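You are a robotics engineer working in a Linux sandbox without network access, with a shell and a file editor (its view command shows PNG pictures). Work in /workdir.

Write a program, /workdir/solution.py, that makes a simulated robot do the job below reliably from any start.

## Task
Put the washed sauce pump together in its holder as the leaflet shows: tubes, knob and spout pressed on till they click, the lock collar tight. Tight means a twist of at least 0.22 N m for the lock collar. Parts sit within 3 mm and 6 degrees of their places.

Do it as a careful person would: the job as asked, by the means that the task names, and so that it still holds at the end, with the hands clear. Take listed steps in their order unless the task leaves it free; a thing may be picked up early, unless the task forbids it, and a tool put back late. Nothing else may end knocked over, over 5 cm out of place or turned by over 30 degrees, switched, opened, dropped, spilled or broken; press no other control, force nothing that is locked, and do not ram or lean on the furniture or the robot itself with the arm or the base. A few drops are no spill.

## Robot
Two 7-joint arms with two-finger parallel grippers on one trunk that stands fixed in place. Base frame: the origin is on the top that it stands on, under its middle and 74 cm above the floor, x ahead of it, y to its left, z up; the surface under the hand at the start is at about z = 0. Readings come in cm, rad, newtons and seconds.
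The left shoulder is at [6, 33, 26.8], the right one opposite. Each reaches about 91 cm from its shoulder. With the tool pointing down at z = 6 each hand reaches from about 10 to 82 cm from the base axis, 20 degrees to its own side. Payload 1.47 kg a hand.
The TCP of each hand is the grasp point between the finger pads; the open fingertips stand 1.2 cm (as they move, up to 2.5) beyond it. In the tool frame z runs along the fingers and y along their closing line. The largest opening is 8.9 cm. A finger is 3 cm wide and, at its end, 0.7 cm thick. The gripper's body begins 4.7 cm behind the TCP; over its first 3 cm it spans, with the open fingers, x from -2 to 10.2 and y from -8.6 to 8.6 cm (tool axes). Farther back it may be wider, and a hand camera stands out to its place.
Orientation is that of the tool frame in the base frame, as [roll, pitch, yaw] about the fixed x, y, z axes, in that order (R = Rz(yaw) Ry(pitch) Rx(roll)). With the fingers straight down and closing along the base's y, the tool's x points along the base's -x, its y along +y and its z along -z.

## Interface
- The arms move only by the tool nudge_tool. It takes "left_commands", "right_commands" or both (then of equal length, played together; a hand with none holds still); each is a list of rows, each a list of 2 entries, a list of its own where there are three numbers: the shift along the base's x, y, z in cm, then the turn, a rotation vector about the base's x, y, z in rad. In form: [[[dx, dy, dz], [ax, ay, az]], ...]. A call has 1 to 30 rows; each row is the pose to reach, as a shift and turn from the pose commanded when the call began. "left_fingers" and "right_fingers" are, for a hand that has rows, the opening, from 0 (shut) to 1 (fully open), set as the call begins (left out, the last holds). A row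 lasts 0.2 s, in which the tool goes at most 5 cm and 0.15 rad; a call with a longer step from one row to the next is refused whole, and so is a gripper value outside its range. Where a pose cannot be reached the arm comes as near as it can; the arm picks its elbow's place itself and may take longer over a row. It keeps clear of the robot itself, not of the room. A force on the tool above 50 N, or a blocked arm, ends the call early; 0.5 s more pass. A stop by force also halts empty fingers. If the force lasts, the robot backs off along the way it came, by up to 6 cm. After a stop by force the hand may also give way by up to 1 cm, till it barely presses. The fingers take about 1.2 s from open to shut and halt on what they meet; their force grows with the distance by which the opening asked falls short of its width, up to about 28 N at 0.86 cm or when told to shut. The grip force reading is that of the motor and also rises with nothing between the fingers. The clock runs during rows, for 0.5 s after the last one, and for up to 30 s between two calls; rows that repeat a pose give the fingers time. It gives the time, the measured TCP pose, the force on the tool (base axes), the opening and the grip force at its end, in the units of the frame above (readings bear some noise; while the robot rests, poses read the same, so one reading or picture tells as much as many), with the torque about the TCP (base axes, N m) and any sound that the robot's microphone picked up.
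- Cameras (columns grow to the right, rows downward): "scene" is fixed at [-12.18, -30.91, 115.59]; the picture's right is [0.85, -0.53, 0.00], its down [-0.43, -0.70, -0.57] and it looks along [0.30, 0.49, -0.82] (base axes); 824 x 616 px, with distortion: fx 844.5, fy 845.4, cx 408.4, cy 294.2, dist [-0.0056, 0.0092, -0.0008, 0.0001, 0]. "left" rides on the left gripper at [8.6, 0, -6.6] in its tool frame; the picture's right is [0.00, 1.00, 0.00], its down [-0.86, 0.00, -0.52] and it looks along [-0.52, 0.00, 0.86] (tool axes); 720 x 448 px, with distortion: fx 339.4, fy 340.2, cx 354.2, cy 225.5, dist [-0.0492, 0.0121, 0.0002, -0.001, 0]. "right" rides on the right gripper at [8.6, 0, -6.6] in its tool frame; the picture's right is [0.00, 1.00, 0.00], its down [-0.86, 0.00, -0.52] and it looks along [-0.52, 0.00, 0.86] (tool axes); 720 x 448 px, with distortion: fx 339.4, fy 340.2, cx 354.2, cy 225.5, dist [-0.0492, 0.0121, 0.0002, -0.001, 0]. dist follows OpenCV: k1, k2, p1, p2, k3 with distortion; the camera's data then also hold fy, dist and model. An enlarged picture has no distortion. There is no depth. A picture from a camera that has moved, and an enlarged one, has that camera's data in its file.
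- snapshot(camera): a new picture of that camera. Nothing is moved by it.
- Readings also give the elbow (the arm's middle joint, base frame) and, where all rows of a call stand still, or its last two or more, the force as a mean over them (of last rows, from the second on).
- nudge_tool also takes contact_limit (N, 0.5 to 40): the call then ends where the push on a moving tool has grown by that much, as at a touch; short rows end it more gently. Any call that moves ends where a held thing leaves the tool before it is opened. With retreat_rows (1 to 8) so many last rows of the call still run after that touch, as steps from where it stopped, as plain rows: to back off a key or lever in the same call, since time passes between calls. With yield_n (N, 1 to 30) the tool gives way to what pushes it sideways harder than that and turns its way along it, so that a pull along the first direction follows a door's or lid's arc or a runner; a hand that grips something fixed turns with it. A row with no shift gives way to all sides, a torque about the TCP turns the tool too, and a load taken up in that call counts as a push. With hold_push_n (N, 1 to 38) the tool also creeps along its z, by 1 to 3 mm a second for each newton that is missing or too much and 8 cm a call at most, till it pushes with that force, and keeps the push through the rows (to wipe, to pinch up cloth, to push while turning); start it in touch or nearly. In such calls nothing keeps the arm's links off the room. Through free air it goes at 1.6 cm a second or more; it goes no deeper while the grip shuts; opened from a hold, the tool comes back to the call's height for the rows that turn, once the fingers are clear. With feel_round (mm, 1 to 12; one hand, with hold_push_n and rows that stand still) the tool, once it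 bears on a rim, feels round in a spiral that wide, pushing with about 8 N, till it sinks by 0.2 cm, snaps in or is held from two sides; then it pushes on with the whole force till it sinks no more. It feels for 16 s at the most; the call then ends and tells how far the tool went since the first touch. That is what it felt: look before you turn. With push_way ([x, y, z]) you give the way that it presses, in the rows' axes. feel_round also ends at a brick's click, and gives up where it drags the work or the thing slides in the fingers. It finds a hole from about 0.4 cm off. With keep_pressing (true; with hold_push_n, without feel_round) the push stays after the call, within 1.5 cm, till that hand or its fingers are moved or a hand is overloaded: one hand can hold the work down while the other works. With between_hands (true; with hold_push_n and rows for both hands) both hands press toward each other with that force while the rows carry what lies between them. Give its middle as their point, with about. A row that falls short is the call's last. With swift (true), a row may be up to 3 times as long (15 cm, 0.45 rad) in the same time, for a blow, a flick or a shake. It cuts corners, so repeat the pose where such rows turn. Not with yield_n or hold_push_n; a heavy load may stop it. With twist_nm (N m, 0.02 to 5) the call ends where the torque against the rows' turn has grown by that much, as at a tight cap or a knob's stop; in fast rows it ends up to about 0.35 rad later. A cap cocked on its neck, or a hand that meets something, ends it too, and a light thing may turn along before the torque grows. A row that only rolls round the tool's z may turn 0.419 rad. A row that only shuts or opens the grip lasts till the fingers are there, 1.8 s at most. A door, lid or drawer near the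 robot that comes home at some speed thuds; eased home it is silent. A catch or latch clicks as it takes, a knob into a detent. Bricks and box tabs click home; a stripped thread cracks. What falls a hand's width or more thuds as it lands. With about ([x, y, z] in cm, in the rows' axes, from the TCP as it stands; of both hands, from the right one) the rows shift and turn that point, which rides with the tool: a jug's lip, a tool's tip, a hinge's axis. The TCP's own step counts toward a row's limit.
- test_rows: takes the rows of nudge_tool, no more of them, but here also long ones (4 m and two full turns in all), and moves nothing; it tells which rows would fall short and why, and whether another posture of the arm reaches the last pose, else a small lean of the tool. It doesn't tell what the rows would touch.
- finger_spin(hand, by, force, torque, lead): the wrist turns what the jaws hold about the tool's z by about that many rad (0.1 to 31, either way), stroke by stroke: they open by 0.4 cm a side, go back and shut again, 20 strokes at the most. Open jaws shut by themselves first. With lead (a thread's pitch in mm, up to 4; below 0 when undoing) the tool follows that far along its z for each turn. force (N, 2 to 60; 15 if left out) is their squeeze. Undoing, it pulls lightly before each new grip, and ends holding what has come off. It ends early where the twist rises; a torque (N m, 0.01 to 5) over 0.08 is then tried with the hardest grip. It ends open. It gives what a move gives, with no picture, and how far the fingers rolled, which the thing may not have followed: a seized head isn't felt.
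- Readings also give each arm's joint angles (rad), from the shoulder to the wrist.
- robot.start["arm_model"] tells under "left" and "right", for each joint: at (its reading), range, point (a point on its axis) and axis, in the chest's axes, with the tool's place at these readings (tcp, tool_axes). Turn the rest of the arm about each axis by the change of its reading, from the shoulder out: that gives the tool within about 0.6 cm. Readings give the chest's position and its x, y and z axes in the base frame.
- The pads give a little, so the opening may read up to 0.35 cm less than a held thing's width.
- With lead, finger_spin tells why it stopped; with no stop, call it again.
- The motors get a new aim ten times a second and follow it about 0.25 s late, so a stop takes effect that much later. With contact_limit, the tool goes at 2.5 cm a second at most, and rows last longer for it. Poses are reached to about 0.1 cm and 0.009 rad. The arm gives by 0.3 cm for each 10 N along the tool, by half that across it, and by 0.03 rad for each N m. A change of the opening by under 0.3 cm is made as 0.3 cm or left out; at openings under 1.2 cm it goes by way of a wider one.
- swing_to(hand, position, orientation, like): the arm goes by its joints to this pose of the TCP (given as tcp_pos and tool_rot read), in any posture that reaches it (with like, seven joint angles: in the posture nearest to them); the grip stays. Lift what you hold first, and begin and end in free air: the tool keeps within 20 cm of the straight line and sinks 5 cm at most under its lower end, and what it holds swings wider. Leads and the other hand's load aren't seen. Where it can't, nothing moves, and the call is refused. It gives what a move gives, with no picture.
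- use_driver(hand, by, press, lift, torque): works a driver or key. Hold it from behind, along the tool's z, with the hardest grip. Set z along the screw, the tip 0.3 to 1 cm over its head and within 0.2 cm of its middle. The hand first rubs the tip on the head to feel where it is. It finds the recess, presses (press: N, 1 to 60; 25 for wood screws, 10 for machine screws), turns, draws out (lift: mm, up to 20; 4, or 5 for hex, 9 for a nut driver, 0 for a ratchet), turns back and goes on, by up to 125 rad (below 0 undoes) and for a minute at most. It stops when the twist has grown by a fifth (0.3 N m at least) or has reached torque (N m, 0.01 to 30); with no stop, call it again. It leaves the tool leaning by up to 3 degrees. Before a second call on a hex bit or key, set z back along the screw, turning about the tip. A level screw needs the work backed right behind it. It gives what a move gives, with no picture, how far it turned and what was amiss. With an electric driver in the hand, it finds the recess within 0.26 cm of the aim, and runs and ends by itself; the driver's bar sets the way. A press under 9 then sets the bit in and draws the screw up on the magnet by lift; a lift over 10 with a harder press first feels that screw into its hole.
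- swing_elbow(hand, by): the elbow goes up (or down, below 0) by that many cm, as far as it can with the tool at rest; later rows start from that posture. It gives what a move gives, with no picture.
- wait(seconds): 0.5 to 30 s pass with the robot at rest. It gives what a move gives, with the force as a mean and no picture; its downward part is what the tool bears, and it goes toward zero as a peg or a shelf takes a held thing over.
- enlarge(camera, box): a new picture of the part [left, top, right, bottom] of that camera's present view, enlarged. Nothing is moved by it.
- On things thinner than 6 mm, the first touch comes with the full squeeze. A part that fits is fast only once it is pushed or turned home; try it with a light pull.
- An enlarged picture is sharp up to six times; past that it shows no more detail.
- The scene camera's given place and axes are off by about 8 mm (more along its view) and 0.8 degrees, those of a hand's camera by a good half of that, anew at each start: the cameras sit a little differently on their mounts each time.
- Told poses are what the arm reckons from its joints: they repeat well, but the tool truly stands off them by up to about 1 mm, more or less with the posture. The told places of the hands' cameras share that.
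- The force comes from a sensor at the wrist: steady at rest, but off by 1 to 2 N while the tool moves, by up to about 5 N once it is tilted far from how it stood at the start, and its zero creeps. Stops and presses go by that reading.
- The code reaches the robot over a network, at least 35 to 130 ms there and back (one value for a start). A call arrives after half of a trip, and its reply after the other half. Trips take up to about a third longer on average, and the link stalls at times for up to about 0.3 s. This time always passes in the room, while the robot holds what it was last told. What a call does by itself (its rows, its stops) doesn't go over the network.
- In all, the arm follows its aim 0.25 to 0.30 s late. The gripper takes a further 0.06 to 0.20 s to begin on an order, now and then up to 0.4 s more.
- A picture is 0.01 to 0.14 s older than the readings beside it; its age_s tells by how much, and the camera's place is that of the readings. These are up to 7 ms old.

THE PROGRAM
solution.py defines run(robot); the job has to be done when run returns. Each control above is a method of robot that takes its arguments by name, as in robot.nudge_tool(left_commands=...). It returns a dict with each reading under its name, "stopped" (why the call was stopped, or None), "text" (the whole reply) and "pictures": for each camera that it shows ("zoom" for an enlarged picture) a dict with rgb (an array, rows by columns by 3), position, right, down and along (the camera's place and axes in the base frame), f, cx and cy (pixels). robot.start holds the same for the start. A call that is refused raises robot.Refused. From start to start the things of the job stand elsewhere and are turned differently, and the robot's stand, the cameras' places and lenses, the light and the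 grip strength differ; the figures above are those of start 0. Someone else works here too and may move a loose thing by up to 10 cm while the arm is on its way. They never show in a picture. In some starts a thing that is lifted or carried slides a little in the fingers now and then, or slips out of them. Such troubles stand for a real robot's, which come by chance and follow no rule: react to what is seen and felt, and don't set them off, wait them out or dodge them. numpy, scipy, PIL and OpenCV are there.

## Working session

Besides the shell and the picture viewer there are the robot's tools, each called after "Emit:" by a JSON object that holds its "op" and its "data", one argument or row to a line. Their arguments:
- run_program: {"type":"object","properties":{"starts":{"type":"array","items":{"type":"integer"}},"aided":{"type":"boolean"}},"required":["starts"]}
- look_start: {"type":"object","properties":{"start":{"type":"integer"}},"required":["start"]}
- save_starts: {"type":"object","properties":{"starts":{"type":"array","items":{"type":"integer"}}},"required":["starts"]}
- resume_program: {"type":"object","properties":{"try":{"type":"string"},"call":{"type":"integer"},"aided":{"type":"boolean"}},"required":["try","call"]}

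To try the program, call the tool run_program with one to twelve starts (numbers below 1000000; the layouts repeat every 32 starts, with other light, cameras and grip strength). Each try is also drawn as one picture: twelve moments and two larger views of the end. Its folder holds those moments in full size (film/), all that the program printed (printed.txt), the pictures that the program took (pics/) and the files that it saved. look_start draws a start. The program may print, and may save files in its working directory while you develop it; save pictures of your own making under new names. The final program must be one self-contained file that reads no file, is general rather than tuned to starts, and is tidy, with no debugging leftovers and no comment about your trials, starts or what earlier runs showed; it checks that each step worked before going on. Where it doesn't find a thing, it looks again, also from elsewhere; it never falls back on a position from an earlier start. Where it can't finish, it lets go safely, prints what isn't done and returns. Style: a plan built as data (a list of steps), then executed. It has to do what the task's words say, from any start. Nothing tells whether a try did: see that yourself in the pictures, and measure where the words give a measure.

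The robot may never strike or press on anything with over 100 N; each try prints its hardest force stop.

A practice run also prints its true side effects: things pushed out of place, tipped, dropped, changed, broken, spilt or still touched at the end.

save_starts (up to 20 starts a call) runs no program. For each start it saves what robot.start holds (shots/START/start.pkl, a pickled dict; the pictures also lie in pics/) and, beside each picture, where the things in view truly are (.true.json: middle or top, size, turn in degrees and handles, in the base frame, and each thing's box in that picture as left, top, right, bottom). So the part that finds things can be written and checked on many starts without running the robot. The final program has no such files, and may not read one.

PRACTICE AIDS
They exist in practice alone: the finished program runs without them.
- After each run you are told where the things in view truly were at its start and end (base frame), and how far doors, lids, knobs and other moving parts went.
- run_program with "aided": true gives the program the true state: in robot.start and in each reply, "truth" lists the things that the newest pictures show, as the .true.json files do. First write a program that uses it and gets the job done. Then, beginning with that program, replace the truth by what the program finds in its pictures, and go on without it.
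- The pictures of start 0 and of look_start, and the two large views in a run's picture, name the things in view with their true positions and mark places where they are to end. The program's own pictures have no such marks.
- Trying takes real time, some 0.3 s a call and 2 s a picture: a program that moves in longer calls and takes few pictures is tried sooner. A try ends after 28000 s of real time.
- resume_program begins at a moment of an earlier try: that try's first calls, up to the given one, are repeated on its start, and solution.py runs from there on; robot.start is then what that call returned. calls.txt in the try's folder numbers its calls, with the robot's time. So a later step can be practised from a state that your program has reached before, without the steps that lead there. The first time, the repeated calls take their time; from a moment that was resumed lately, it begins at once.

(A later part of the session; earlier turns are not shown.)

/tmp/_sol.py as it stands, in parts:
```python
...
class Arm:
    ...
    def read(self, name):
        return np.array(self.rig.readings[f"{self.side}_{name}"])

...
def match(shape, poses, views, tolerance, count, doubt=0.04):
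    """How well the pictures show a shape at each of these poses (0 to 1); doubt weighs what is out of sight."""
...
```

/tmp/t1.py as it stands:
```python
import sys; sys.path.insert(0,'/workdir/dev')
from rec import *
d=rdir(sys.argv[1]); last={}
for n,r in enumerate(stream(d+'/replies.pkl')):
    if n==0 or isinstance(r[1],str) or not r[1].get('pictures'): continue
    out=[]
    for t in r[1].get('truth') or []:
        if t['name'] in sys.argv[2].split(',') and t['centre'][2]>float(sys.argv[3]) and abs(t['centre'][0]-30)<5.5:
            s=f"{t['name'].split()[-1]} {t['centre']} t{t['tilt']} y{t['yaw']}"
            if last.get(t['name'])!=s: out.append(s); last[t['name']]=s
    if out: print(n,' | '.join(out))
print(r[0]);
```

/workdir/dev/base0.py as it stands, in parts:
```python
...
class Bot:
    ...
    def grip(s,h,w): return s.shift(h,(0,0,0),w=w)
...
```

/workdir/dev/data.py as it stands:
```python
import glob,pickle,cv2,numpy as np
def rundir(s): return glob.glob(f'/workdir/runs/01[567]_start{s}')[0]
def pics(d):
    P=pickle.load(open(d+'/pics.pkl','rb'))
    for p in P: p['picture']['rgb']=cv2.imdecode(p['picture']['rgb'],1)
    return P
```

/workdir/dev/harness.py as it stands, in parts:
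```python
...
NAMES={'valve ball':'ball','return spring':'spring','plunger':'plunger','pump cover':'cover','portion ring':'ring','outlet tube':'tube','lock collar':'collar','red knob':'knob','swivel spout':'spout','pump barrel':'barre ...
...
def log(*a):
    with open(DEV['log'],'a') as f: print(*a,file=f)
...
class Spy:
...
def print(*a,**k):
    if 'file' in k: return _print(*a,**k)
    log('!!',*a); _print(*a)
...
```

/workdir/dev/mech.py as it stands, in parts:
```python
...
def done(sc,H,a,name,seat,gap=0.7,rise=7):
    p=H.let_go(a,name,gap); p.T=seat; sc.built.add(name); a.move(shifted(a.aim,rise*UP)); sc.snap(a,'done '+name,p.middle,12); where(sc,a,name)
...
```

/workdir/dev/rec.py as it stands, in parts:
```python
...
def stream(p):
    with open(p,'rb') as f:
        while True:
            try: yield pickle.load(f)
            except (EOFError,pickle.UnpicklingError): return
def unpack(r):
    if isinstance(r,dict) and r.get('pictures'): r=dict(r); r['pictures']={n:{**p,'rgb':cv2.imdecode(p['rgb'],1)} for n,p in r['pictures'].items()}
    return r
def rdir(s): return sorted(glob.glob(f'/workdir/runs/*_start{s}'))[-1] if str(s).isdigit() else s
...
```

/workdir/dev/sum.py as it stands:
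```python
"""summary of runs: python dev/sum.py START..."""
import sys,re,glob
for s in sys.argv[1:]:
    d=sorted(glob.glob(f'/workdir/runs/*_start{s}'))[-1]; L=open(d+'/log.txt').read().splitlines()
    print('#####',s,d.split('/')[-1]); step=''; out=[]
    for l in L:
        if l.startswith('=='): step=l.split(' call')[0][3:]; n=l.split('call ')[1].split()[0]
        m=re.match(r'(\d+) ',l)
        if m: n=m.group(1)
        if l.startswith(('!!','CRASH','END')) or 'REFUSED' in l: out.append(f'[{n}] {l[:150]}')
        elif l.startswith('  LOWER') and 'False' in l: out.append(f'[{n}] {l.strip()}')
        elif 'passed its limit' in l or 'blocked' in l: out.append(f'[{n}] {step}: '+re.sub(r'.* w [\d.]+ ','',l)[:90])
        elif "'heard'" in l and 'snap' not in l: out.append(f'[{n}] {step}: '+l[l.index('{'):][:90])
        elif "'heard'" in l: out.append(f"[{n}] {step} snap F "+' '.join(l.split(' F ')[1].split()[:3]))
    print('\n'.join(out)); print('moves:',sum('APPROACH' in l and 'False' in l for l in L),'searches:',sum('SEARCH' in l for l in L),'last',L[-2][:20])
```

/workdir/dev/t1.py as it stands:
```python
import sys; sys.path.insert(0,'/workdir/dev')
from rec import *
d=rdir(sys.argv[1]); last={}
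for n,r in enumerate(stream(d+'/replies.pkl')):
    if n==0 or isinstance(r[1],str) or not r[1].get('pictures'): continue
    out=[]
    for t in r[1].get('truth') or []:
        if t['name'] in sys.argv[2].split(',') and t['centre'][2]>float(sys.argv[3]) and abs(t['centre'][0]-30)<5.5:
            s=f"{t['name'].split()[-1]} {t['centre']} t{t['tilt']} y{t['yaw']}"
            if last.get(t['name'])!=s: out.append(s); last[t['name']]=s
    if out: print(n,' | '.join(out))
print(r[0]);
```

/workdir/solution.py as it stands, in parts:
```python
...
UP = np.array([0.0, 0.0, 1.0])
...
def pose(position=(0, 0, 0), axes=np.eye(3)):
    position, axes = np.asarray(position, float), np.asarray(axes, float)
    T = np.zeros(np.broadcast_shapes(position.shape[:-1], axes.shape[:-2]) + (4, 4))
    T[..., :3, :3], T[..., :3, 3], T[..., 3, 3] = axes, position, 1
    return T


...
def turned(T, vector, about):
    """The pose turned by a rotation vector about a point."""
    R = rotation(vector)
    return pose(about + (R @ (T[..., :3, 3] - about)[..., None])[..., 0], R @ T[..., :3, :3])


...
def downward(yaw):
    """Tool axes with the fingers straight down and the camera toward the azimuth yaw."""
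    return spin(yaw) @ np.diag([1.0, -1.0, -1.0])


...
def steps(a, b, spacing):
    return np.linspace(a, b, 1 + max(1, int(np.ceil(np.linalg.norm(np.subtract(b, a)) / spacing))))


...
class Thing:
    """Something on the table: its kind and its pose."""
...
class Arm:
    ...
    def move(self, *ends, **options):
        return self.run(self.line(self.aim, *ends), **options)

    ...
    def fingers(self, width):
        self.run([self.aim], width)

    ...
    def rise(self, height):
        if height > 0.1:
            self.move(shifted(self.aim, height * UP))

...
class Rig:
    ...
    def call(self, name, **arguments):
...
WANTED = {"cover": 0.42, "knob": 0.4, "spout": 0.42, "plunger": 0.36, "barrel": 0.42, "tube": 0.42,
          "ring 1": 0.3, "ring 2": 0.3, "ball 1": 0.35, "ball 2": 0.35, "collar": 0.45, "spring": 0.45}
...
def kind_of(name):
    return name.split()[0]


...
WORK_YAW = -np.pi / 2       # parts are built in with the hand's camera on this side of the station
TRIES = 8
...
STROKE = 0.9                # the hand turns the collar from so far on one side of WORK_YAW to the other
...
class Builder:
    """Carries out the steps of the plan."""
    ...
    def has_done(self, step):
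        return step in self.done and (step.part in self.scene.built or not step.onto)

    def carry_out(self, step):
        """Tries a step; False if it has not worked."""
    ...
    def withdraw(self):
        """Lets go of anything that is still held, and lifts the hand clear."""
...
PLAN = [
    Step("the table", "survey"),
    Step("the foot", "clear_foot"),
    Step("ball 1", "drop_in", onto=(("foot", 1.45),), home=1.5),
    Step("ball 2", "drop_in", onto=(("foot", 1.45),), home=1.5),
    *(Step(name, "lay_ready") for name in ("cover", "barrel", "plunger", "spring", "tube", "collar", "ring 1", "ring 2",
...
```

```bash
cd /workdir; cat > dev/tw.py <<'E'
"""twist history of the collar: python dev/tw.py START..."""
import sys,re,glob
for s in sys.argv[1:]:
    d=sorted(glob.glob(f'/workdir/runs/*_start{s}'))[-1]; L=open(d+'/log.txt').read().splitlines()
    on=False; out=[]
    for l in L:
        if l.startswith('=='): on='screw_on' in l
        m=re.match(r'(\d+) t\d+ nul (\d+) (\S*) ?p (\S+) (\S+) (\S+) r \S+ \S+ (\S+) F (\S+) (\S+) (\S+) M (\S+) (\S+) (\S+) w (\S+)',l)
        if on and m:
            n,rows,opt,x,y,z,yaw,fx,fy,fz,mx,my,mz,w=m.groups()
            if opt.startswith('nm'): out.append(f'\n  [{n}] stroke {yaw} {mz}{"!" if "torque grew" in l else ""}:')
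            elif opt.startswith('fingers') and float(w)<5: out.append(f'|grip')
            elif rows=='3' and not opt and float(z)<14.7 and float(w)<5: out.append(f'{float(mz)*100:.0f}'+('' if abs(float(fx))+abs(float(fy))<3 else '*'))
    print('#',s,' '.join(out))
E
python dev/tw.py 160 161 164 167 168 169 170 162 163 165 166 | grep -v "stroke [-0-9.]* 0.0[0-9]: |grip *$"; for s in 160 161 164 167 168 170; do echo "# $s"; python dev/t1.py $s "pump barrel,outlet tube,pump cover,lock collar" 5 2>&1 | tail -n +2 | grep "cover \[[0-9.]*, [0-9.]*, 1[01]" | cut -c1-230 | head -4; done
```

```text
# 160 |grip 
  [829] stroke -0.778 -0.2!: 0 16 16 18 20 21 25 24 29 28 25 27* 25 21 |grip 
  [847] stroke -0.675 -0.22!: 16 16 15 20 20 26 40
# 161 |grip 
  [512] stroke -2.466 0.0: |grip 
  [520] stroke -2.466 0.0: |grip 
  [524] stroke -2.463 0.15: |grip 
  [528] stroke -0.735 -0.18!: 1 23 37 54
# 164 |grip 
  [888] stroke -2.466 0.0: |grip 
  [904] stroke -2.471 0.0: |grip 
  [912] stroke -2.47 -0.01: |grip 
  [928] stroke -0.876 -0.11!: -1 14 16 18 19 22 12 23 28 29 35
# 167 |grip 
  [659] stroke -2.47 -0.04: |grip 
  [667] stroke -2.47 0.0: |grip 
  [687] stroke -2.405 -0.16!: -1 14 14 13 15 16 18 19 19 20 18 17 16 16 3 7 8 |grip 
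  [708] stroke -0.665 -0.24!: -2 18 22 31 30 34
# 168 |grip -1 
  [563] stroke -2.473 -0.01: |grip 
  [567] stroke -2.471 -0.02: |grip 
  [583] stroke -2.469 -0.1!: -3 15 17 17 18 16 20 23 22 24 28 31 33
# 169 |grip 
  [730] stroke -2.433 -0.12!: 1 15 17 19 20 20 22 25 16 24 22 28 26 32 29 27 28 15 26 21 25 23 23 21 21 19 20 20 12 11 |grip 18* 18* 22* 19* 19* 23* 18* 19* 24* 21* 14* 22* 21* 20* 20* 23* 24* 23* 24* 21* 23* 21* 17* 21* 20* 16* 19* 30* 18* 24* |grip 12* 12* 12* 11* 12* 12* |grip 
  [806] stroke -0.731 -0.12!: 1 18 20 26 16 22* 23* 22* 23* 22* 19* 22* 26* 24* 26* 23* 28* 24* 28* 23* 25* 26* 20* 22* 26* 23* 28* 29* 22* 34* |grip 20* 20* 22* 18* 23* 17* 13* 16* 10* 14* 9* 15* 28* 17* 29* 31* 35* 30* 33* 29* 31* 40*
# 170 |grip 
  [1135] stroke -2.473 0.0: |grip 
  [1147] stroke -2.466 0.0: |grip 
  [1163] stroke -2.466 0.0: |grip 
  [1167] stroke -0.918 -0.22!: 1 15 15 18 24 19 25 31* 34
# 162 
# 163 
# 165 
# 166 
# 160
756 cover [30.2, 31.6, 11.0] t1 y-90.0 | barrel [30.1, 33.6, 7.6] t1 y79.0 | tube [30.1, 28.6, 8.6] t0 y166.0
858 cover [30.1, 31.5, 11.0] t2 y-94.0 | barrel [30.2, 33.6, 7.6] t2 y74.0 | tube [30.0, 28.5, 8.6] t0 y165.0 | collar [30.3, 33.6, 12.2] t2 y71.0
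882 cover [30.1, 31.5, 11.0] t1 y-93.0 | barrel [30.2, 33.6, 7.6] t1 y74.0 | collar [30.3, 33.6, 12.2] t1 y71.0
# 161
455 cover [30.1, 36.5, 10.9] t0 y-90.0 | barrel [30.1, 38.5, 7.6] t0 y90.0
536 cover [30.0, 36.6, 10.9] t1 y-93.0 | barrel [30.1, 38.5, 7.6] t1 y87.0 | tube [30.0, 33.5, 8.6] t0 y-151.0 | collar [30.1, 38.6, 12.2] t1 y-118.0
674 cover [30.1, 36.5, 10.9] t1 y-92.0 | barrel [30.1, 38.5, 7.6] t1 y87.0 | tube [30.0, 33.5, 8.6] t0 y-150.0 | collar [30.1, 38.5, 12.2] t1 y-118.0
# 164
851 cover [29.9, 36.3, 10.9] t0 y-90.0 | barrel [30.0, 38.4, 7.6] t0 y106.0 | tube [30.0, 33.4, 8.6] t0 y0.0
943 cover [29.9, 36.4, 10.9] t0 y-91.0 | barrel [30.0, 38.4, 7.6] t0 y105.0 | tube [29.9, 33.4, 8.6] t0 y0.0 | collar [30.0, 38.5, 12.2] t0 y-125.0
# 167
618 cover [30.0, 1.4, 10.9] t0 y-90.0 | barrel [29.9, 3.4, 7.6] t0 y-169.0 | tube [29.9, -1.6, 8.6] t0 y61.0
718 cover [29.8, 1.5, 10.9] t0 y-90.0 | barrel [29.9, 3.4, 7.6] t0 y-171.0 | collar [29.9, 3.4, 12.2] t0 y-77.0
930 cover [29.9, 1.5, 10.9] t0 y-90.0
# 168
514 cover [29.9, 31.3, 10.9] t0 y-90.0 | barrel [30.0, 33.4, 7.6] t0 y59.0 | tube [30.0, 28.4, 8.6] t0 y120.0
600 cover [30.0, 31.5, 10.9] t0 y-93.0 | barrel [30.1, 33.5, 7.6] t0 y56.0 | tube [30.0, 28.5, 8.6] t0 y119.0 | collar [30.1, 33.5, 12.2] t0 y-133.0
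747 cover [30.1, 31.5, 10.9] t0 y-93.0 | tube [30.0, 28.4, 8.6] t0 y120.0 | collar [30.1, 33.5, 12.2] t0 y-132.0
# 170
1094 cover [30.0, 1.6, 10.9] t0 y-90.0
1180 cover [29.9, 1.5, 10.9] t0 y-91.0 | barrel [30.0, 3.6, 7.6] t0 y-31.0 | tube [29.9, -1.5, 8.6] t0 y-45.0 | collar [30.0, 3.6, 12.2] t0 y29.0
1211 cover [30.0, 1.5, 10.9] t0 y-91.0 | barrel [30.0, 3.5, 7.6] t0 y-31.0 | tube [30.0, -1.5, 8.6] t0 y-45.0
1235 cover [29.9, 1.5, 10.9] t0 y-91.0
```

```bash
cd /workdir; cat > /tmp/q.py <<'E'
import sys; sys.path.insert(0,'/workdir/dev')
from rec import *
R=list(stream(rdir(169)+'/replies.pkl'))
for t in R[865][1]['truth']: print(t)
print(R[730][1]['text'][:1500])
E
python /tmp/q.py; cat dev/mech.py | head -90; ls runs | head -40; ls /workdir /workdir/dev
```

```text
{'name': 'valve ball', 'centre': [30.0, 33.3, 3.3], 'size': [1.3, 1.3, 1.3], 'yaw': 56.0, 'tilt': 128, 'foot_top_z': [2.2, 4.3]}
{'name': 'valve ball', 'centre': [29.9, 28.3, 3.3], 'size': [1.3, 1.3, 1.3], 'yaw': -56.0, 'tilt': 28, 'foot_top_z': [2.3, 4.3]}
{'name': 'plunger', 'centre': [30.7, 33.3, 13.6], 'size': [2.9, 2.9, 10.0], 'yaw': 4.0, 'tilt': 3, 'foot_top_z': [8.6, 18.7]}
{'name': 'pump cover', 'centre': [30.4, 31.3, 11.0], 'size': [12.0, 5.6, 0.8], 'yaw': -99.0, 'tilt': 5, 'foot_top_z': [10.4, 11.7]}
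{'name': 'portion ring', 'centre': [38.8, 17.2, 0.6], 'size': [2.6, 2.6, 1.2], 'yaw': 35.0, 'tilt': 0, 'foot_top_z': [0.0, 1.2]}
{'name': 'portion ring', 'centre': [42.9, 66.5, 0.6], 'size': [2.6, 2.6, 1.2], 'yaw': -145.0, 'tilt': 0, 'foot_top_z': [0.0, 1.2]}
{'name': 'pump barrel', 'centre': [30.3, 33.4, 7.7], 'size': [4.4, 4.4, 9.9], 'yaw': -77.0, 'tilt': 5, 'foot_top_z': [2.5, 12.9]}
{'name': 'outlet tube', 'centre': [29.9, 28.4, 8.6], 'size': [2.8, 2.8, 12.0], 'yaw': -150.0, 'tilt': 0, 'foot_top_z': [2.6, 14.6]}
{'name': 'lock collar', 'centre': [30.7, 33.3, 12.3], 'size': [4.7, 4.7, 1.7], 'yaw': 29.0, 'tilt': 5, 'foot_top_z': [11.1, 13.4]}
{'name': 'red knob', 'centre': [27.6, 12.5, 1.5], 'size': [3.8, 3.8, 2.9], 'yaw': 30.0, 'tilt': 0, 'foot_top_z': [0.0, 2.9]}
{'name': 'swivel spout', 'centre': [35.9, 8.3, 1.0], 'size': [8.4, 2.8, 3.1], 'yaw': -114.0, 'tilt': 90, 'foot_top_z': [-1.0, 3.0]}
{'name': 'valve foot', 'centre': [29.9, 31.4, 2.3], 'size': [10.0, 5.0, 3.7], 'yaw': -90.0, 'tilt': 0, 'foot_top_z': [0.4, 4.1]}
{'name': 'sauce pump leaflet', 'centre': [61.4, 31.5, 13.3], 'size': [42.0, 19.3, 26.5], 'yaw': -90.0, 'tilt': 0, 'foot_top_z': [0.0, 26.5]}
t: 1040.6
left_tcp_pos: [30.1, 33.45, 14.26]
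left_tool_rot: [-3.14, -0.009, -2.433]
left_force: [0.6, -0.1, -0.3]
left_wrist_torque: [0.01, 0.07, -0.12]
left_grip_width: 4.68
left_grip_force: 25.1
left_joint angles: [0.166, -0.759, -0.202, 2.913, -0.159, 0.986, -2.327]
left_elbow: [-10.0, 36.81, 51.59]
right_tcp_pos: [12.03, -66.0, 38.02]
right_tool_rot: [3.136, 0.0, -0.002]
right_force: [-0.6, -0.8, 1.1]
right_wrist_torque: [0.12, -0.06, 0.01]
right_grip_width: 8.87
right_grip_force: 0.0
right_joint angles: [-1.316, -0.468, -0.054, 2.051, -0.024, 1.555, -1.361]
right_elbow: [3.61, -24.81, 55.3]
left joints allow a turn about the tool's z of: [1.571, -5.76]
chest position: [-0.02, -0.0, 26.8]
chest axes: [[1.0, 0.0, 0.0], [0.0, 1.0, 0.0], [0.0, 0.0, 1.0]]
stopped in row 30 (left hand): the torque grew by the amount asked; the commanded pose is now the measured one

SURVEY=[(-5.4,20,180),(-5.4,0,180),(-5.4,-20,180),(3,-10,-90),(16,-28,180),(13.4,-20,0),(-7,-20,0),(13.4,0,0),(3,18,90),(16,28,180),(13.4,20,0),(-7,20,0)]
def park(rig,sc):
    a=rig.right; rel=Relief([Thing('leaflet',pose((50,y,0))) for y in(-50,-10,30,70)])
    G=pose((12,-66,38),downward(0.))
    log('park',a.go(G,rel,floor=28))
def survey(rig,sc):
    T=list(rig.robot.start['truth'])
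    tube=[t for t in T if t['name']=='outlet tube'][0]['centre']; S=np.array([tube[0]-14.5,tube[1]-16,0])
    rel=Relief([Thing('station',pose(S)),Thing('leaflet',pose(S+[21,0,0])),Thing('mast',pose())])
    park(rig,sc); a=rig.left; T=[]
    for x,y,yaw in SURVEY:
        k=a.polar(pose(S+[x,y,31],downward(np.radians(yaw)))[None]); k[0,0]=np.clip(k[0,0],29,62); k[0,3]=np.clip(k[0,3],-2.7,2.7); ok=a.go(a.from_polar(k)[0],rel,floor=27); log('survey',x,y,yaw,ok)
        T+=sc.snap(a,'survey')
    sc.load_truth([dict(name='sauce pump leaflet',centre=S+[31,0,0],yaw=-90)]+T+list(rig.robot.start['truth']),FLIP)
    log({n:p.middle for n,p in sc.parts.items()})
def tool_at(a,seat,dz): return shifted(seat,dz*UP)@inverse(a.load.T)
def hover(sc,H,name,entry):
    a=sc.rig.left; H.make_handy(name); log('== take',name)
    assert H.take(name,a,True)
    sc.snap(a,'held '+name,apply(a.tool@a.load.T,a.load.shape.middle[None])[0],2*a.load.shape.reach+3)
    seat=sc.seat(name)
    R=downward(-np.pi/2)@a.load.T[:3,:3]; seat[:3,:3]=spin(azimuth(R[:,0])) if name not in('cover','spout') else seat[:3,:3]
    rel=Relief(sc.things())
    assert a.go(tool_at(a,seat,entry+3.5),rel,then=[tool_at(a,seat,0)])
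    a.settle(tool_at(a,seat,entry+3.5))
    t=sc.snap(a,'over '+name,seat[:3,3]+(entry+2.5)*UP,10); t=[x for x in t if NAMES.get(x['name'])==a.load.kind]
    log('  held at',Thing(a.load.kind,a.tool@a.load.T).middle,[(x['centre'],x['yaw'],x['tilt']) for x in t])
    a.move(tool_at(a,seat,entry+0.4)); a.settle(tool_at(a,seat,entry+0.4),a.load.T[:3,3])
    return a,seat
def down(a,dz,limit=3,step=0.2):
    z0=a.aim; r=a.run([shifted(z0,-z*UP) for z in steps(0,dz,step)[1:]],contact_limit=limit); return r
def where(sc,a,name):
    t=sc.snap(a,'state '+name); log('  TRUTH',[(NAMES[x['name']],x['centre'],x['yaw'],x['tilt']) for x in t if x['name'] in NAMES and np.linalg.norm((x['centre']-sc.foot.T[:3,3])[:2])<7])
def press(a,n=20,d=0.2,limit=42):
    F0=a.read('force')
    for k in range(n):
        side=(a.read('force')-F0)*[1,1,0]*0.025*(k>0)
        r=a.run([shifted(a.aim,side-d*UP)]*3)
        if r['stopped'] or r.get('heard') or abs(r['left_force'][2])>limit: break
def done(sc,H,a,name,seat,gap=0.7,rise=7):
    p=H.let_go(a,name,gap); p.T=seat; sc.built.add(name); a.move(shifted(a.aim,rise*UP)); sc.snap(a,'done '+name,p.middle,12); where(sc,a,name)
FLIP=False
def early(sc,H):
    for n in('ball 1','ball 2'):
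        a,seat=hover(sc,H,n,1.4); down(a,0.35); done(sc,H,a,n,seat,0.5)
    for n in('barrel','tube'):
        a,seat=hover(sc,H,n,1.5); down(a,2.2,4); press(a); a.move(shifted(a.tool,0.05*UP)); done(sc,H,a,n,seat)
    a,seat=hover(sc,H,'spring',8.4); down(a,3.4); done(sc,H,a,'spring',seat,0.5)
    a,seat=hover(sc,H,'plunger',3.9); down(a,4.6); done(sc,H,a,'plunger',seat)
    a,seat=hover(sc,H,'cover',8.1); down(a,4.1,step=0.4); a.settle(tool_at(a,seat,4.4),a.load.T[:3,3]); down(a,4.7); done(sc,H,a,'cover',seat,rise=10)
def run(robot):
    rig=Rig(Spy(robot)); sc=Scene(rig); H=Handler(sc)
    survey(rig,sc)
    b=sc.parts['barrel']
    if b.T[1,2]>0: b.T=truth_pose(dict(name='pump barrel',centre=b.middle,yaw=np.degrees(azimuth(b.T[:3,2]))+180,tilt=87))
    for n in SEATS: log('== handy',n); H.make_handy(n)
    early(sc,H)
    a,seat=hover(sc,H,'collar',7.3); down(a,5,step=0.4); down(a,3.2); where(sc,a,'collar')
    save(sc,rig,'collar')
    late(sc,H,a,seat)
def save(sc,rig,tag):
    log('SAVE',tag,rig.robot.n)
    pickle.dump(dict(parts={n:(p.kind,p.T) for n,p in sc.parts.items()},built=sc.built,foot=sc.foot.T,leaflet=sc.leaflet.T,aim=rig.left.aim,load=rig.left.load and (rig.left.load.kind,rig.left.load.T)),open(f'state_{tag}.pkl','wb'))
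def twist(a,angle,**k):
    c=a.aim[:3,3].copy(); r=a.run([turned(a.aim,x*UP,c) for x in steps(0,angle,0.14)[1:]],**k)
    if 'hold_push_n' in k: a.aim[2,3]=a.tool[2,3]
    return r
def late(sc,H,a,seat):
    twist(a,0.9,hold_push_n=3)
    for k in range(12):
        r=twist(a,-1.8,hold_push_n=4,twist_nm=0.3); where(sc,a,'collar')
        if r['stopped']: break
        a.fingers(5.5); twist(a,1.8); a.fingers(0)
    sc.snap(a,'screwed',seat[:3,3],10)
    done(sc,H,a,'collar',seat,0.4,rise=10); save(sc,sc.rig,'rings')
    for n,e in(('ring 1',5.6),('ring 2',4.4)):
        a,seat=hover(sc,H,n,e); down(a,e+0.6,step=0.3); done(sc,H,a,n,seat,0.5,rise=9)
    save(sc,sc.rig,'knob')
    a,seat=hover(sc,H,'knob',1.2); down(a,1.5); press(a,22,0.3); where(sc,a,'knob'); a.move(shifted(a.tool,1.5*UP)); done(sc,H,a,'knob',seat)
    a,seat=hover(sc,H,'spout',1.5); down(a,2.2); press(a); a.move(shifted(a.tool,0.05*UP)); done(sc,H,a,'spout',seat,rise=12)
003_start1
004_start0
005_start0
006_start0
007_start0
008_start0
009_start0
010_start26
010_start30
010_start5
011_start0
012_start0
013_start32
013_start64
013_start96
014_start64
015_start128
015_start129
015_start130
015_start131
015_start132
015_start133
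015_start134
015_start135
015_start136
015_start137
015_start138
016_start139
016_start140
016_start141
016_start142
016_start143
016_start144
016_start145
016_start146
016_start147
016_start148
016_start149
017_start150
017_start151
/workdir:
__pycache__
dev
pics
runs
shots
solution.py
src
start0

/workdir/dev:
armfit.py
ba0.pkl
ba0.py
base0.py
build.sh
chk.py
collect.py
data.py
dims.py
drops.py
e1.py
e2.py
e3.py
e4.py
e5.py
edit.py
findall.sh
findtest.py
found
harness.py
lib.py
m0.png
m1.png
m2.png
meas.py
meas2.py
mech.py
montage.py
plantest.py
proto.py
rec.py
res1.py
sttest.py
sum.py
synth.py
t1.py
td1.py
topdown.py
truthscene.py
tw.py
v1.py
vis.py
```

```bash
cd /workdir; cat dev/res1.py; cat dev/vis.py; sed -n 720,735p runs/020_start169/calls.txt | cut -c1-200; python - <<'E'
import sys; sys.path.insert(0,'/workdir/dev')
from rec import *
print([x['n'] for x in stream(rdir(169)+'/states.pkl')][-140:-60])
E
```

```text
def restore(robot,things,built):
    st=pickle.load(open('/workdir/shots/0/start.pkl','rb'))
    robot.start={**st,**robot.start}
    rig=Rig(Spy(robot)); sc=Scene(rig); H=Handler(sc)
    rig.call('wait',seconds=0.5); rig.left.aim=rig.left.tool; rig.right.aim=rig.right.tool
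    sc.load_truth([dict(name='valve foot',centre=[30,31.5]),dict(name='sauce pump leaflet',centre=[61.4,31.5],yaw=-90)]+[dict(name=n,centre=c,yaw=y,tilt=0) for n,c,y in things])
    for n in built: sc.parts[n]=Thing(n.split()[0],sc.seat(n)); sc.built.add(n)
    return rig,sc,H
def run(robot):
    rig,sc,H=restore(robot,[('pump cover',[24,8.3,.4],-97),('portion ring',[16,2.5,.6],0),('portion ring',[22.5,17.2,.6],0),('red knob',[28.8,15.5,1.5],0),('swivel spout',[45.6,3.6,1.6],8),('lock collar',[43.2,18.9,.9],0)],['ball 1','ball 2','barrel','tube','spring','plunger'])
    a,seat=hover(sc,H,'cover',8.1); down(a,4.1,step=0.4); a.settle(tool_at(a,seat,4.4),a.load.T[:3,3]); down(a,4.7); done(sc,H,a,'cover',seat,rise=10)
    a,seat=hover(sc,H,'collar',7.3); down(a,5,step=0.4); down(a,3.2); where(sc,a,'collar')
    save(sc,rig,'collar')
    late(sc,H,a,seat)
import sys,time,copy,json; sys.path.insert(0,'/workdir/dev')
from data import *; from montage import montage; import lib
S=lib.load(); globals().update({k:v for k,v in vars(S).items() if not k.startswith('__')})
np.set_printoptions(precision=2,suppress=True,linewidth=170)
NAMES={'valve ball':'ball','return spring':'spring','plunger':'plunger','pump cover':'cover','portion ring':'ring','outlet tube':'tube','lock collar':'collar','red knob':'knob','swivel spout':'spout','pump barrel':'barrel','valve foot':'foot','sauce pump leaflet':'leaflet'}
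def readpic(f):
    p=json.load(open(f[:-4]+'.json')); p=dict(p.get('camera',p)) if isinstance(p.get('camera'),dict) else p; p['rgb']=cv2.imread(f)[...,::-1].copy(); return p
class FakeRobot:
    def __init__(s,d):
        s.start=pickle.load(open(d+'/start.pkl','rb'))
        if 'pictures' not in s.start: s.start['pictures']={n:readpic(f'{d}/pics/000_{n}.png') for n in('scene','left','right')}
    def snapshot(s,camera): return dict(pictures={camera:s.start['pictures'][camera]})
def overlay(v,things,others=(),scale=1,box=None):
    im=cv2.resize(v.image[...,::-1].copy(),None,fx=scale,fy=scale,interpolation=cv2.INTER_CUBIC)
    for t in things:
        pl=apply(t.T,v.outline(t,[o for o in (*things,*others) if o is not t])[0]); u,w,_=v.pixels(local(v.camera,pl))
        for a,b in zip(u,w): cv2.circle(im,(int(((a+.5)*scale-.5)*16),int(((b+.5)*scale-.5)*16)),14,(255,0,255),-1,cv2.LINE_AA,4)
    return im if box is None else im[box[1]*scale:box[3]*scale,box[0]*scale:box[2]*scale]
def truths(P):
    out=[]
    for p in P:
        for t in p['truth'] or []:
            if t['name'] in NAMES and not any(o['name']==t['name'] and np.linalg.norm(np.subtract(o['centre'],t['centre']))<0.5 for o in out): out.append(t)
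    return out
720 1005.5 s nudge_tool
721 1006.7 s nudge_tool
722 1013.3 s nudge_tool
723 1014.3 s nudge_tool
724 1017.7 s nudge_tool
725 1020.2 s nudge_tool
726 1026.8 s nudge_tool
727 1028.7 s nudge_tool
728 1032.1 s nudge_tool
729 1033.5 s nudge_tool
730 1040.6 s nudge_tool
731 1041.8 s nudge_tool
732 1043.0 s nudge_tool
733 1044.2 s nudge_tool
734 1045.4 s nudge_tool
735 1046.6 s nudge_tool
[1021, 1025, 1032, 1036, 1040, 1047, 1051, 1055, 1059, 1063, 1067, 1071, 1079, 1083, 1087, 1091, 1095, 1099, 1103, 1110, 1114, 1118, 1125, 1129, 1133, 1137, 1144, 1148, 1152, 1159, 1163, 1167, 1171, 1175, 1179, 1183, 1191, 1195, 1199, 1203, 1207, 1211, 1215, 1222, 1226, 1230, 1237, 1241, 1245, 1249, 1256, 1260, 1264, 1271, 1275, 1279, 1283, 1287, 1291, 1295, 1303, 1307, 1311, 1315, 1319, 1323, 1327, 1334, 1338, 1342, 1349, 1353, 1357, 1361, 1368, 1372, 1376, 1383, 1387, 1391]
```

```bash
cd /workdir; cat > dev/resume.py <<'E'

# ======== resume harness
import sys; sys.path.insert(0,'/workdir/dev')
from rec import stream,unpack
def restore(robot,d,call,upto=None,load=True):
    """Builder as at the last picture before `call` of run directory d; steps before `upto` (part, action) count as done."""
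    d='/workdir/runs/'+d; first=unpack(next(stream(d+'/replies.pkl')))
    st=[x for x in stream(d+'/states.pkl') if x['n']<=call][-1]
    now=robot.start; robot.start=first
    B=Builder(Spy(robot)); sc=B.scene
    B.rig.call('wait',seconds=0.5); B.arm.aim=B.arm.tool; B.rig.right.aim=B.rig.right.tool
    sc.station,sc.foot=Thing('station',st['station']),Thing('foot',st['foot']); sc.leaflets=[Thing('leaflet',T) for T in st['leaflets']]
    sc.parts={k:Thing(*p) for k,p in st['parts'].items()}; sc.built=set(st['built']); sc.mount_error[:]=st['mount_error']
    if load and st['load']:
        B.arm.load=Thing(*st['load']); B.arm.load_width=B.arm.width
        B.handler.holding=next(n for n in WANTED if n not in sc.parts and kind_of(n)==st['load'][0])
    if upto: B.done=set(itertools.takewhile(lambda s:(s.part,s.action)!=upto,PLAN))
    return B
def go_on(B,until=None):
    troubles=Counter()
    while (left := [step for step in PLAN if not B.has_done(step)]) and troubles[left[0]] < TRIES and left[0].part!=until:
        troubles[left[0]] += not B.carry_out(left[0])
    if not until: B.withdraw()
    print('left',[s.part for s in left])
def where(B,tag='',names=('barrel','cover','collar','tube','plunger','foot','knob','spout'),camera='left'):
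    r=B.rig.call('snapshot',camera=camera)
    log('  TRUTH',tag,' | '.join(f"{NAMES[x['name']]} {x['centre']} y{x['yaw']:.0f} t{x['tilt']}" for x in r['truth'] if NAMES.get(x['name']) in names and np.linalg.norm((x['centre']-B.scene.foot.T[:3,3])[:2])<7))
E
cat > dev/x.sh <<'E'
# build solution.py for an experiment: bash dev/x.sh file.py
cd /workdir; cat src/[a-z]_*.py dev/harness.py dev/resume.py $1 > solution.py; python -m py_compile solution.py
E
cat > dev/x1.py <<'E'
def run(robot):
    B=restore(robot,'020_start169',728,load=False); a=B.arm; sc=B.scene
    axis=np.array([30.09,33.42,0]); grip=lambda y:pose(axis+14.3*UP,sc.foot.T[:3,:3]@downward(WORK_YAW+y))
    where(B,'begin')
    a.move(grip(STROKE)); a.fingers(3.7)
    a.run([turned(a.aim,-x*UP,axis) for x in steps(0,1.6,0.06)[1:]]); where(B,'1.6')
    a.fingers(5.5); a.move(grip(0.25)); a.fingers(3.7); where(B,'regrip')
    for k in range(20):
        a.run([turned(a.aim,-x*UP,axis) for x in (0.015,0.03)])
        m=a.read('wrist_torque')[2]
        if m>0.1: where(B,f'step {k} {m}')
        if m>0.38: break
    for k in range(4):
        B.rig.call('wait',seconds=1.0); log('hold',a.read('wrist_torque'),a.read('force'))
    where(B,'held')
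    a.fingers(5.5); where(B,'open'); a.rise(8); where(B,'up')
E
bash dev/x.sh dev/x1.py
```

```text
(no output)
```

Emit:
{"op": "resume_program", "data": {
  "try": "020_start169",
  "call": 728,
  "aided": true
}}

```text
start 169: the program ran to its end; ended at 1070 s after 41 calls; force stops 0; side effects: none; picture: runs/021_start169/film.png
truly, at the start (base frame, cm): valve ball middle [45.8, 38.9, 0.7], turned -43.0 degrees; valve ball middle [18.5, 28.5, 0.7], turned -21.0 degrees; plunger middle [38.4, 38.2, 5.0], turned -173.0 degrees; pump cover middle [40.9, 27.2, 1.6], turned -43.0 degrees; portion ring middle [38.8, 17.2, 0.6], turned 35.0 degrees; portion ring middle [23.5, 25.6, 0.6], turned 155.0 degrees; pump barrel middle [22.0, 35.3, 2.0], turned -131.0 degrees; outlet tube middle [44.5, 47.5, 6.8], turned -90.0 degrees; lock collar middle [10.2, 14.1, 0.9], turned 101.0 degrees; red knob middle [27.6, 12.5, 1.5], turned 30.0 degrees; swivel spout middle [32.6, 3.2, 1.6], turned -57.0 degrees; grey wash jet middle [45.0, -11.5, 1.8], turned -90.0 degrees; brass rinse nozzle middle [40.0, -11.5, 1.8], turned -90.0 degrees; grey wash jet middle [35.0, -11.5, 1.8], turned -90.0 degrees; brass rinse nozzle middle [45.0, -16.5, 1.8], turned -90.0 degrees; grey wash jet middle [40.0, -16.5, 1.8], turned -90.0 degrees
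truly, at the end (base frame, cm): plunger middle [30.1, 33.4, 13.6], turned 4.0 degrees; pump cover middle [30.1, 31.4, 10.9], turned -94.0 degrees; portion ring middle [38.8, 17.2, 0.6], turned 35.0 degrees; portion ring middle [42.9, 66.5, 0.6], turned -145.0 degrees; pump barrel middle [30.1, 33.5, 7.6], turned -71.0 degrees; outlet tube middle [29.9, 28.5, 8.6], turned -151.0 degrees; lock collar middle [30.2, 33.5, 12.2], turned 37.0 degrees; red knob middle [27.6, 12.5, 1.5], turned 30.0 degrees; swivel spout middle [35.9, 8.3, 1.0], turned -114.0 degrees; valve foot middle [30.0, 31.5, 2.3], turned -91.0 degrees; sauce pump leaflet middle [61.4, 31.5, 13.3], turned -90.0 degrees
```

```bash
cd /workdir; cat runs/021_start169/log.txt | grep -v snapshot | sed -e 's/ r [-0-9.]* [-0-9.]* / y /' | cut -c1-260
```

```text
  TRUTH begin plunger [30.1, 33.4, 13.6] y5 t0 | cover [30.1, 31.4, 10.9] y-92 t0 | barrel [30.1, 33.4, 7.6] y-69 t1 | tube [30.1, 28.4, 8.6] y-150 t0 | collar [30.2, 33.4, 12.2] y144 t1 | foot [30.1, 31.4, 2.3] y-90 t0
3 t1034 nul 1  p 30.08 33.44 14.31 y -0.669 F 0.5 -0.3 -0.2 M 0.02 0.08 0.01 w 5.53  
4 t1035 nul 1 fingers=0.42 p 30.08 33.44 14.32 y -0.669 F 0.7 -0.2 0.1 M 0.01 0.09 0.01 w 4.68  
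5 t1042 nul 27  p 30.07 33.47 14.27 y -2.267 F 1.1 0.1 -2.5 M -0.02 0.01 0.06 w 4.68  
  TRUTH 1.6 plunger [30.1, 33.4, 13.6] y5 t0 | cover [30.1, 31.4, 10.9] y-92 t0 | barrel [30.0, 33.4, 7.6] y-69 t0 | tube [30.0, 28.4, 8.6] y-150 t0 | collar [30.0, 33.4, 12.2] y53 t0 | foot [30.0, 31.4, 2.3] y-90 t0
7 t1044 nul 1 fingers=0.62 p 30.06 33.47 14.34 y -2.267 F 0.6 -0.2 -0.1 M 0.02 0.09 0.0 w 5.53  
8 t1046 nul 8  p 30.08 33.45 14.29 y -1.317 F 0.4 -0.1 0.0 M 0.01 0.07 0.01 w 5.53  
9 t1048 nul 1 fingers=0.42 p 30.07 33.45 14.3 y -1.317 F 0.2 -0.2 0.1 M 0.03 0.05 0.02 w 4.64  
  TRUTH regrip plunger [30.1, 33.4, 13.6] y5 t0 | cover [30.1, 31.4, 10.9] y-92 t0 | barrel [30.1, 33.4, 7.6] y-69 t0 | tube [30.0, 28.4, 8.6] y-150 t0 | collar [30.1, 33.4, 12.2] y53 t0 | foot [30.0, 31.4, 2.3] y-90 t0
11 t1049 nul 2  p 30.08 33.45 14.3 y -1.348 F 0.5 -0.3 0.0 M 0.04 0.06 0.03 w 4.64  
12 t1050 nul 2  p 30.08 33.45 14.3 y -1.375 F 0.6 -0.2 -0.3 M 0.05 0.09 0.05 w 4.64  
13 t1051 nul 2  p 30.08 33.46 14.3 y -1.405 F 0.5 0.0 -0.1 M 0.04 0.06 0.06 w 4.64  
14 t1052 nul 2  p 30.08 33.46 14.3 y -1.433 F 0.5 -0.3 -0.1 M 0.05 0.09 0.1 w 4.64  
15 t1053 nul 2  p 30.08 33.46 14.3 y -1.463 F 0.0 -0.4 -0.3 M 0.04 0.01 0.13 w 4.64  
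  TRUTH step 4 0.13 plunger [30.1, 33.4, 13.6] y5 t0 | cover [30.1, 31.4, 10.9] y-92 t0 | barrel [30.1, 33.4, 7.6] y-69 t0 | tube [30.0, 28.4, 8.6] y-150 t0 | collar [30.1, 33.5, 12.2] y44 t0 | foot [30.0, 31.4, 2.3] y-90 t0
17 t1054 nul 2  p 30.08 33.47 14.29 y -1.494 F 0.5 -0.6 0.0 M 0.02 0.08 0.18 w 4.64  
  TRUTH step 5 0.18 plunger [30.1, 33.4, 13.6] y5 t0 | cover [30.1, 31.4, 10.9] y-92 t0 | barrel [30.1, 33.4, 7.6] y-70 t0 | tube [30.0, 28.4, 8.6] y-150 t0 | collar [30.1, 33.5, 12.2] y43 t0 | foot [30.0, 31.4, 2.3] y-90 t0
19 t1055 nul 2  p 30.08 33.48 14.29 y -1.522 F 0.6 -0.2 -0.4 M 0.05 0.1 0.18 w 4.64  
  TRUTH step 6 0.18 plunger [30.1, 33.4, 13.6] y4 t0 | cover [30.0, 31.4, 10.9] y-93 t0 | barrel [30.1, 33.5, 7.6] y-70 t0 | tube [30.0, 28.4, 8.6] y-150 t0 | collar [30.1, 33.5, 12.2] y41 t0 | foot [30.0, 31.4, 2.3] y-91 t0
21 t1056 nul 2  p 30.08 33.48 14.29 y -1.553 F 0.6 -0.5 0.1 M 0.06 0.09 0.11 w 4.61  
  TRUTH step 7 0.11 plunger [30.1, 33.4, 13.6] y4 t0 | cover [30.0, 31.4, 10.9] y-93 t0 | barrel [30.1, 33.5, 7.6] y-70 t0 | tube [30.0, 28.5, 8.6] y-150 t0 | collar [30.1, 33.5, 12.2] y41 t0 | foot [30.0, 31.4, 2.3] y-91 t0
23 t1057 nul 2  p 30.08 33.49 14.3 y -1.587 F 0.2 -0.1 0.1 M 0.01 0.02 0.11 w 4.61  
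  TRUTH step 8 0.11 plunger [30.1, 33.4, 13.6] y4 t0 | cover [30.0, 31.4, 10.9] y-93 t0 | barrel [30.1, 33.5, 7.6] y-70 t0 | tube [30.0, 28.5, 8.6] y-150 t0 | collar [30.1, 33.5, 12.2] y41 t0 | foot [30.0, 31.5, 2.3] y-91 t0
25 t1058 nul 2  p 30.07 33.46 14.3 y -1.618 F 0.5 0.3 0.5 M 0.08 0.02 0.14 w 4.55  
  TRUTH step 9 0.14 plunger [30.1, 33.4, 13.6] y4 t0 | cover [30.0, 31.4, 10.9] y-93 t0 | barrel [30.1, 33.5, 7.6] y-70 t0 | tube [30.0, 28.5, 8.6] y-150 t0 | collar [30.1, 33.5, 12.2] y41 t0 | foot [30.0, 31.4, 2.3] y-91 t0
27 t1059 nul 2  p 30.09 33.47 14.3 y -1.642 F 0.9 0.0 -0.2 M 0.0 0.1 0.28 w 4.55  
  TRUTH step 10 0.28 plunger [30.1, 33.4, 13.6] y4 t0 | cover [30.0, 31.4, 10.9] y-93 t0 | barrel [30.1, 33.5, 7.6] y-70 t0 | tube [30.0, 28.5, 8.6] y-151 t0 | collar [30.1, 33.5, 12.2] y40 t0 | foot [30.0, 31.5, 2.3] y-91 t0
29 t1060 nul 2  p 30.1 33.48 14.3 y -1.668 F 1.0 0.1 -0.1 M 0.0 0.07 0.35 w 4.55  
  TRUTH step 11 0.35 plunger [30.1, 33.4, 13.6] y4 t0 | cover [30.0, 31.5, 10.9] y-93 t0 | barrel [30.1, 33.5, 7.6] y-71 t0 | tube [29.9, 28.5, 8.6] y-151 t0 | collar [30.1, 33.5, 12.2] y39 t0 | foot [30.0, 31.5, 2.3] y-91 t0
31 t1062 nul 2  p 30.13 33.48 14.31 y -1.695 F 1.9 -0.3 -0.3 M 0.0 0.1 0.42 w 4.55  
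  TRUTH step 12 0.42 plunger [30.1, 33.4, 13.6] y4 t0 | cover [30.1, 31.5, 10.9] y-94 t1 | barrel [30.1, 33.5, 7.6] y-71 t1 | tube [29.9, 28.5, 8.6] y-151 t0 | collar [30.1, 33.5, 12.2] y37 t1 | foot [30.0, 31.5, 2.3] y-91 t0
hold [0.05 0.08 0.34] [ 2.2 -0.4  0. ]
hold [0.02 0.06 0.3 ] [ 2.1 -0.2  0.1]
hold [0.07 0.09 0.28] [ 2.1 -0.5  0. ]
hold [0.06 0.08 0.26] [ 2.1 -0.4  0.2]
  TRUTH held plunger [30.1, 33.4, 13.6] y4 t0 | cover [30.0, 31.5, 10.9] y-94 t1 | barrel [30.1, 33.5, 7.6] y-71 t1 | tube [29.9, 28.5, 8.6] y-151 t0 | collar [30.1, 33.5, 12.2] y37 t1 | foot [30.0, 31.5, 2.3] y-91 t0
38 t1069 nul 1 fingers=0.62 p 30.06 33.4 14.3 y -1.709 F 0.4 -0.3 -0.5 M 0.04 0.06 0.01 w 5.47  
  TRUTH open plunger [30.1, 33.4, 13.6] y4 t0 | cover [30.1, 31.4, 10.9] y-94 t1 | barrel [30.1, 33.5, 7.6] y-71 t1 | tube [29.9, 28.5, 8.6] y-151 t0 | collar [30.2, 33.5, 12.2] y37 t1 | foot [30.0, 31.5, 2.3] y-91 t0
40 t1070 nul 3  p 30.08 33.42 22.33 y -1.709 F 0.6 -0.4 -0.3 M 0.06 0.07 0.02 w 5.47  
  TRUTH up plunger [30.1, 33.4, 13.6] y4 t0 | cover [30.1, 31.4, 10.9] y-94 t1 | barrel [30.1, 33.5, 7.6] y-71 t1 | tube [29.9, 28.5, 8.6] y-151 t0 | collar [30.2, 33.5, 12.2] y37 t1 | foot [30.0, 31.5, 2.3] y-91 t0
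```

```bash
cd /workdir; cat > dev/fin.py <<'E'
"""last true poses of the parts at the pump, relative to their places: python dev/fin.py START..."""
import sys; sys.path.insert(0,'/workdir/dev')
from rec import *
for s in sys.argv[1:]:
    last={}; foot=None
    for n,r in enumerate(stream(rdir(s)+'/replies.pkl')):
        T=(r if n==0 else r[1]); T=T.get('truth') if isinstance(T,dict) else None
        for t in T or []:
            if t['name']=='valve foot' and foot is None: foot=np.array([round(t['centre'][0]),round(t['centre'][1]*2)/2,0])
        for t in T or []:
            if foot is not None and np.linalg.norm((t['centre']-foot)[:2])<8 and t['centre'][2]>2:
                k=t['name'].split()[-1]; k+=str(int(t['centre'][2]>14.3)) if k=='ring' else str(int(t['centre'][1]<foot[1])) if k=='ball' else ''
                last[k]=(n,np.array(t['centre'])-foot,t['yaw'],t['tilt'])
    print('#',s,' | '.join(f"{k}@{n} {c[0]:.1f},{c[1]:.1f},{c[2]:.1f} t{t}"+(f' y{y:.0f}' if k in('cover','spout','foot') else '') for k,(n,c,y,t) in last.items() if 'ball' not in k))
E
python dev/fin.py 160 161 164 167 168 170; python dev/sum.py 170
```

```text
# 160 foot@999 0.0,0.0,2.3 t0 y-90 | barrel@999 0.2,2.0,7.6 t1 | tube@999 0.0,-3.0,8.6 t0 | spring@999 0.1,2.3,6.4 t0 | plunger@999 0.2,2.1,13.6 t0 | cover@999 0.1,0.0,11.0 t1 y-93 | collar@999 0.3,2.1,12.2 t1 | ring1@999 0.2,2.1,14.8 t1 | ring0@999 0.2,2.1,13.6 t1 | knob@999 0.2,2.1,18.9 t0 | spout@999 -0.1,-5.8,14.8 t0 y-92
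# 161 foot@675 0.0,0.0,2.3 t0 y-91 | barrel@675 0.1,2.0,7.6 t1 | tube@675 0.0,-3.0,8.6 t0 | spring@675 0.2,2.2,6.4 t0 | plunger@675 0.1,2.0,13.6 t0 | cover@675 0.1,0.0,10.9 t1 y-92 | collar@675 0.1,2.0,12.2 t1 | ring1@675 0.1,2.1,14.8 t1 | ring0@675 0.1,2.1,13.6 t1 | knob@675 0.1,2.0,18.9 t0 | spout@675 0.0,-5.8,14.8 t0 y-90
# 164 foot@1201 0.0,-0.1,2.3 t0 y-90 | ring1@1201 0.0,1.9,14.8 t0 | barrel@1201 0.0,1.9,7.6 t0 | tube@1201 0.0,-3.1,8.6 t0 | spring@1201 0.0,1.7,6.4 t0 | plunger@1201 0.0,2.0,13.6 t0 | cover@1201 -0.1,-0.1,10.9 t0 y-91 | collar@1201 0.0,1.9,12.2 t0 | ring0@1201 0.0,1.9,13.6 t0 | knob@1201 0.0,2.0,18.9 t0 | spout@1201 0.0,-5.9,14.8 t0 y-90
# 167 foot@932 -0.1,-0.1,2.3 t0 y-90 | barrel@932 -0.1,1.9,7.6 t0 | tube@932 -0.1,-3.1,8.6 t0 | spring@932 -0.3,1.8,6.4 t0 | plunger@932 0.0,1.8,13.6 t0 | cover@932 -0.1,0.0,10.9 t0 y-90 | collar@932 -0.1,1.9,12.2 t0 | ring1@932 -0.1,1.8,14.8 t180 | ring0@932 -0.1,1.8,13.6 t0 | knob@932 0.0,1.8,18.9 t0 | spout@932 -0.1,-5.9,14.8 t0 y-90
# 168 foot@749 0.0,-0.1,2.3 t0 y-91 | barrel@749 0.1,2.0,7.6 t0 | tube@749 0.0,-3.1,8.6 t0 | spring@749 0.2,1.9,6.4 t0 | plunger@749 0.2,1.9,13.6 t0 | cover@749 0.1,0.0,10.9 t0 y-93 | collar@749 0.1,2.0,12.2 t0 | ring1@749 0.1,1.9,14.8 t0 | ring0@749 0.1,1.9,13.6 t0 | knob@749 0.2,1.9,18.9 t0 | spout@749 0.0,-5.8,14.8 t0 y-89
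# 170 foot@1322 0.0,0.0,2.3 t0 y-91 | barrel@1322 0.0,2.0,7.6 t0 | tube@1322 0.0,-3.0,8.6 t0 | spring@1322 0.1,2.2,6.4 t0 | plunger@1322 0.1,2.0,13.6 t0 | cover@1322 0.0,0.0,10.9 t0 y-91 | collar@1322 0.0,2.0,12.2 t0 | ring1@1322 0.1,2.0,14.8 t0 | ring0@1322 0.1,2.0,13.6 t0 | knob@1322 0.1,2.0,18.9 t0 | spout@1322 0.0,-5.8,14.8 t0 y-90
##### 170 020_start170
[130] !! lay_ready barrel: the barrel is not where it was
[194] !! lay_ready barrel: the barrel is not where it was
[249] !! lay_ready barrel: the barrel is not where it was
[313] !! lay_ready barrel: the barrel is not where it was
[368] !! lay_ready barrel: the barrel is not where it was
[432] !! lay_ready barrel: the barrel is not where it was
[487] !! lay_ready barrel: the barrel is not where it was
[659] !! press_on barrel: the arm found no way to the part
[880] !! press_on barrel: the arm found no way to the part
[911] press_on barrel snap F 0.1 0.0 17.3
[945] press_on tube snap F -1.2 2.0 27.2
[1013] !! slide_on cover: the cover left the fingers
[1274] press_on knob snap F -0.4 1.3 24.9
[1315] press_on spout snap F -0.5 1.5 19.4
[1322] !! the pump is put together
[1322] END cpu 174
moves: 15 searches: 21 last !! the pump is put t
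```

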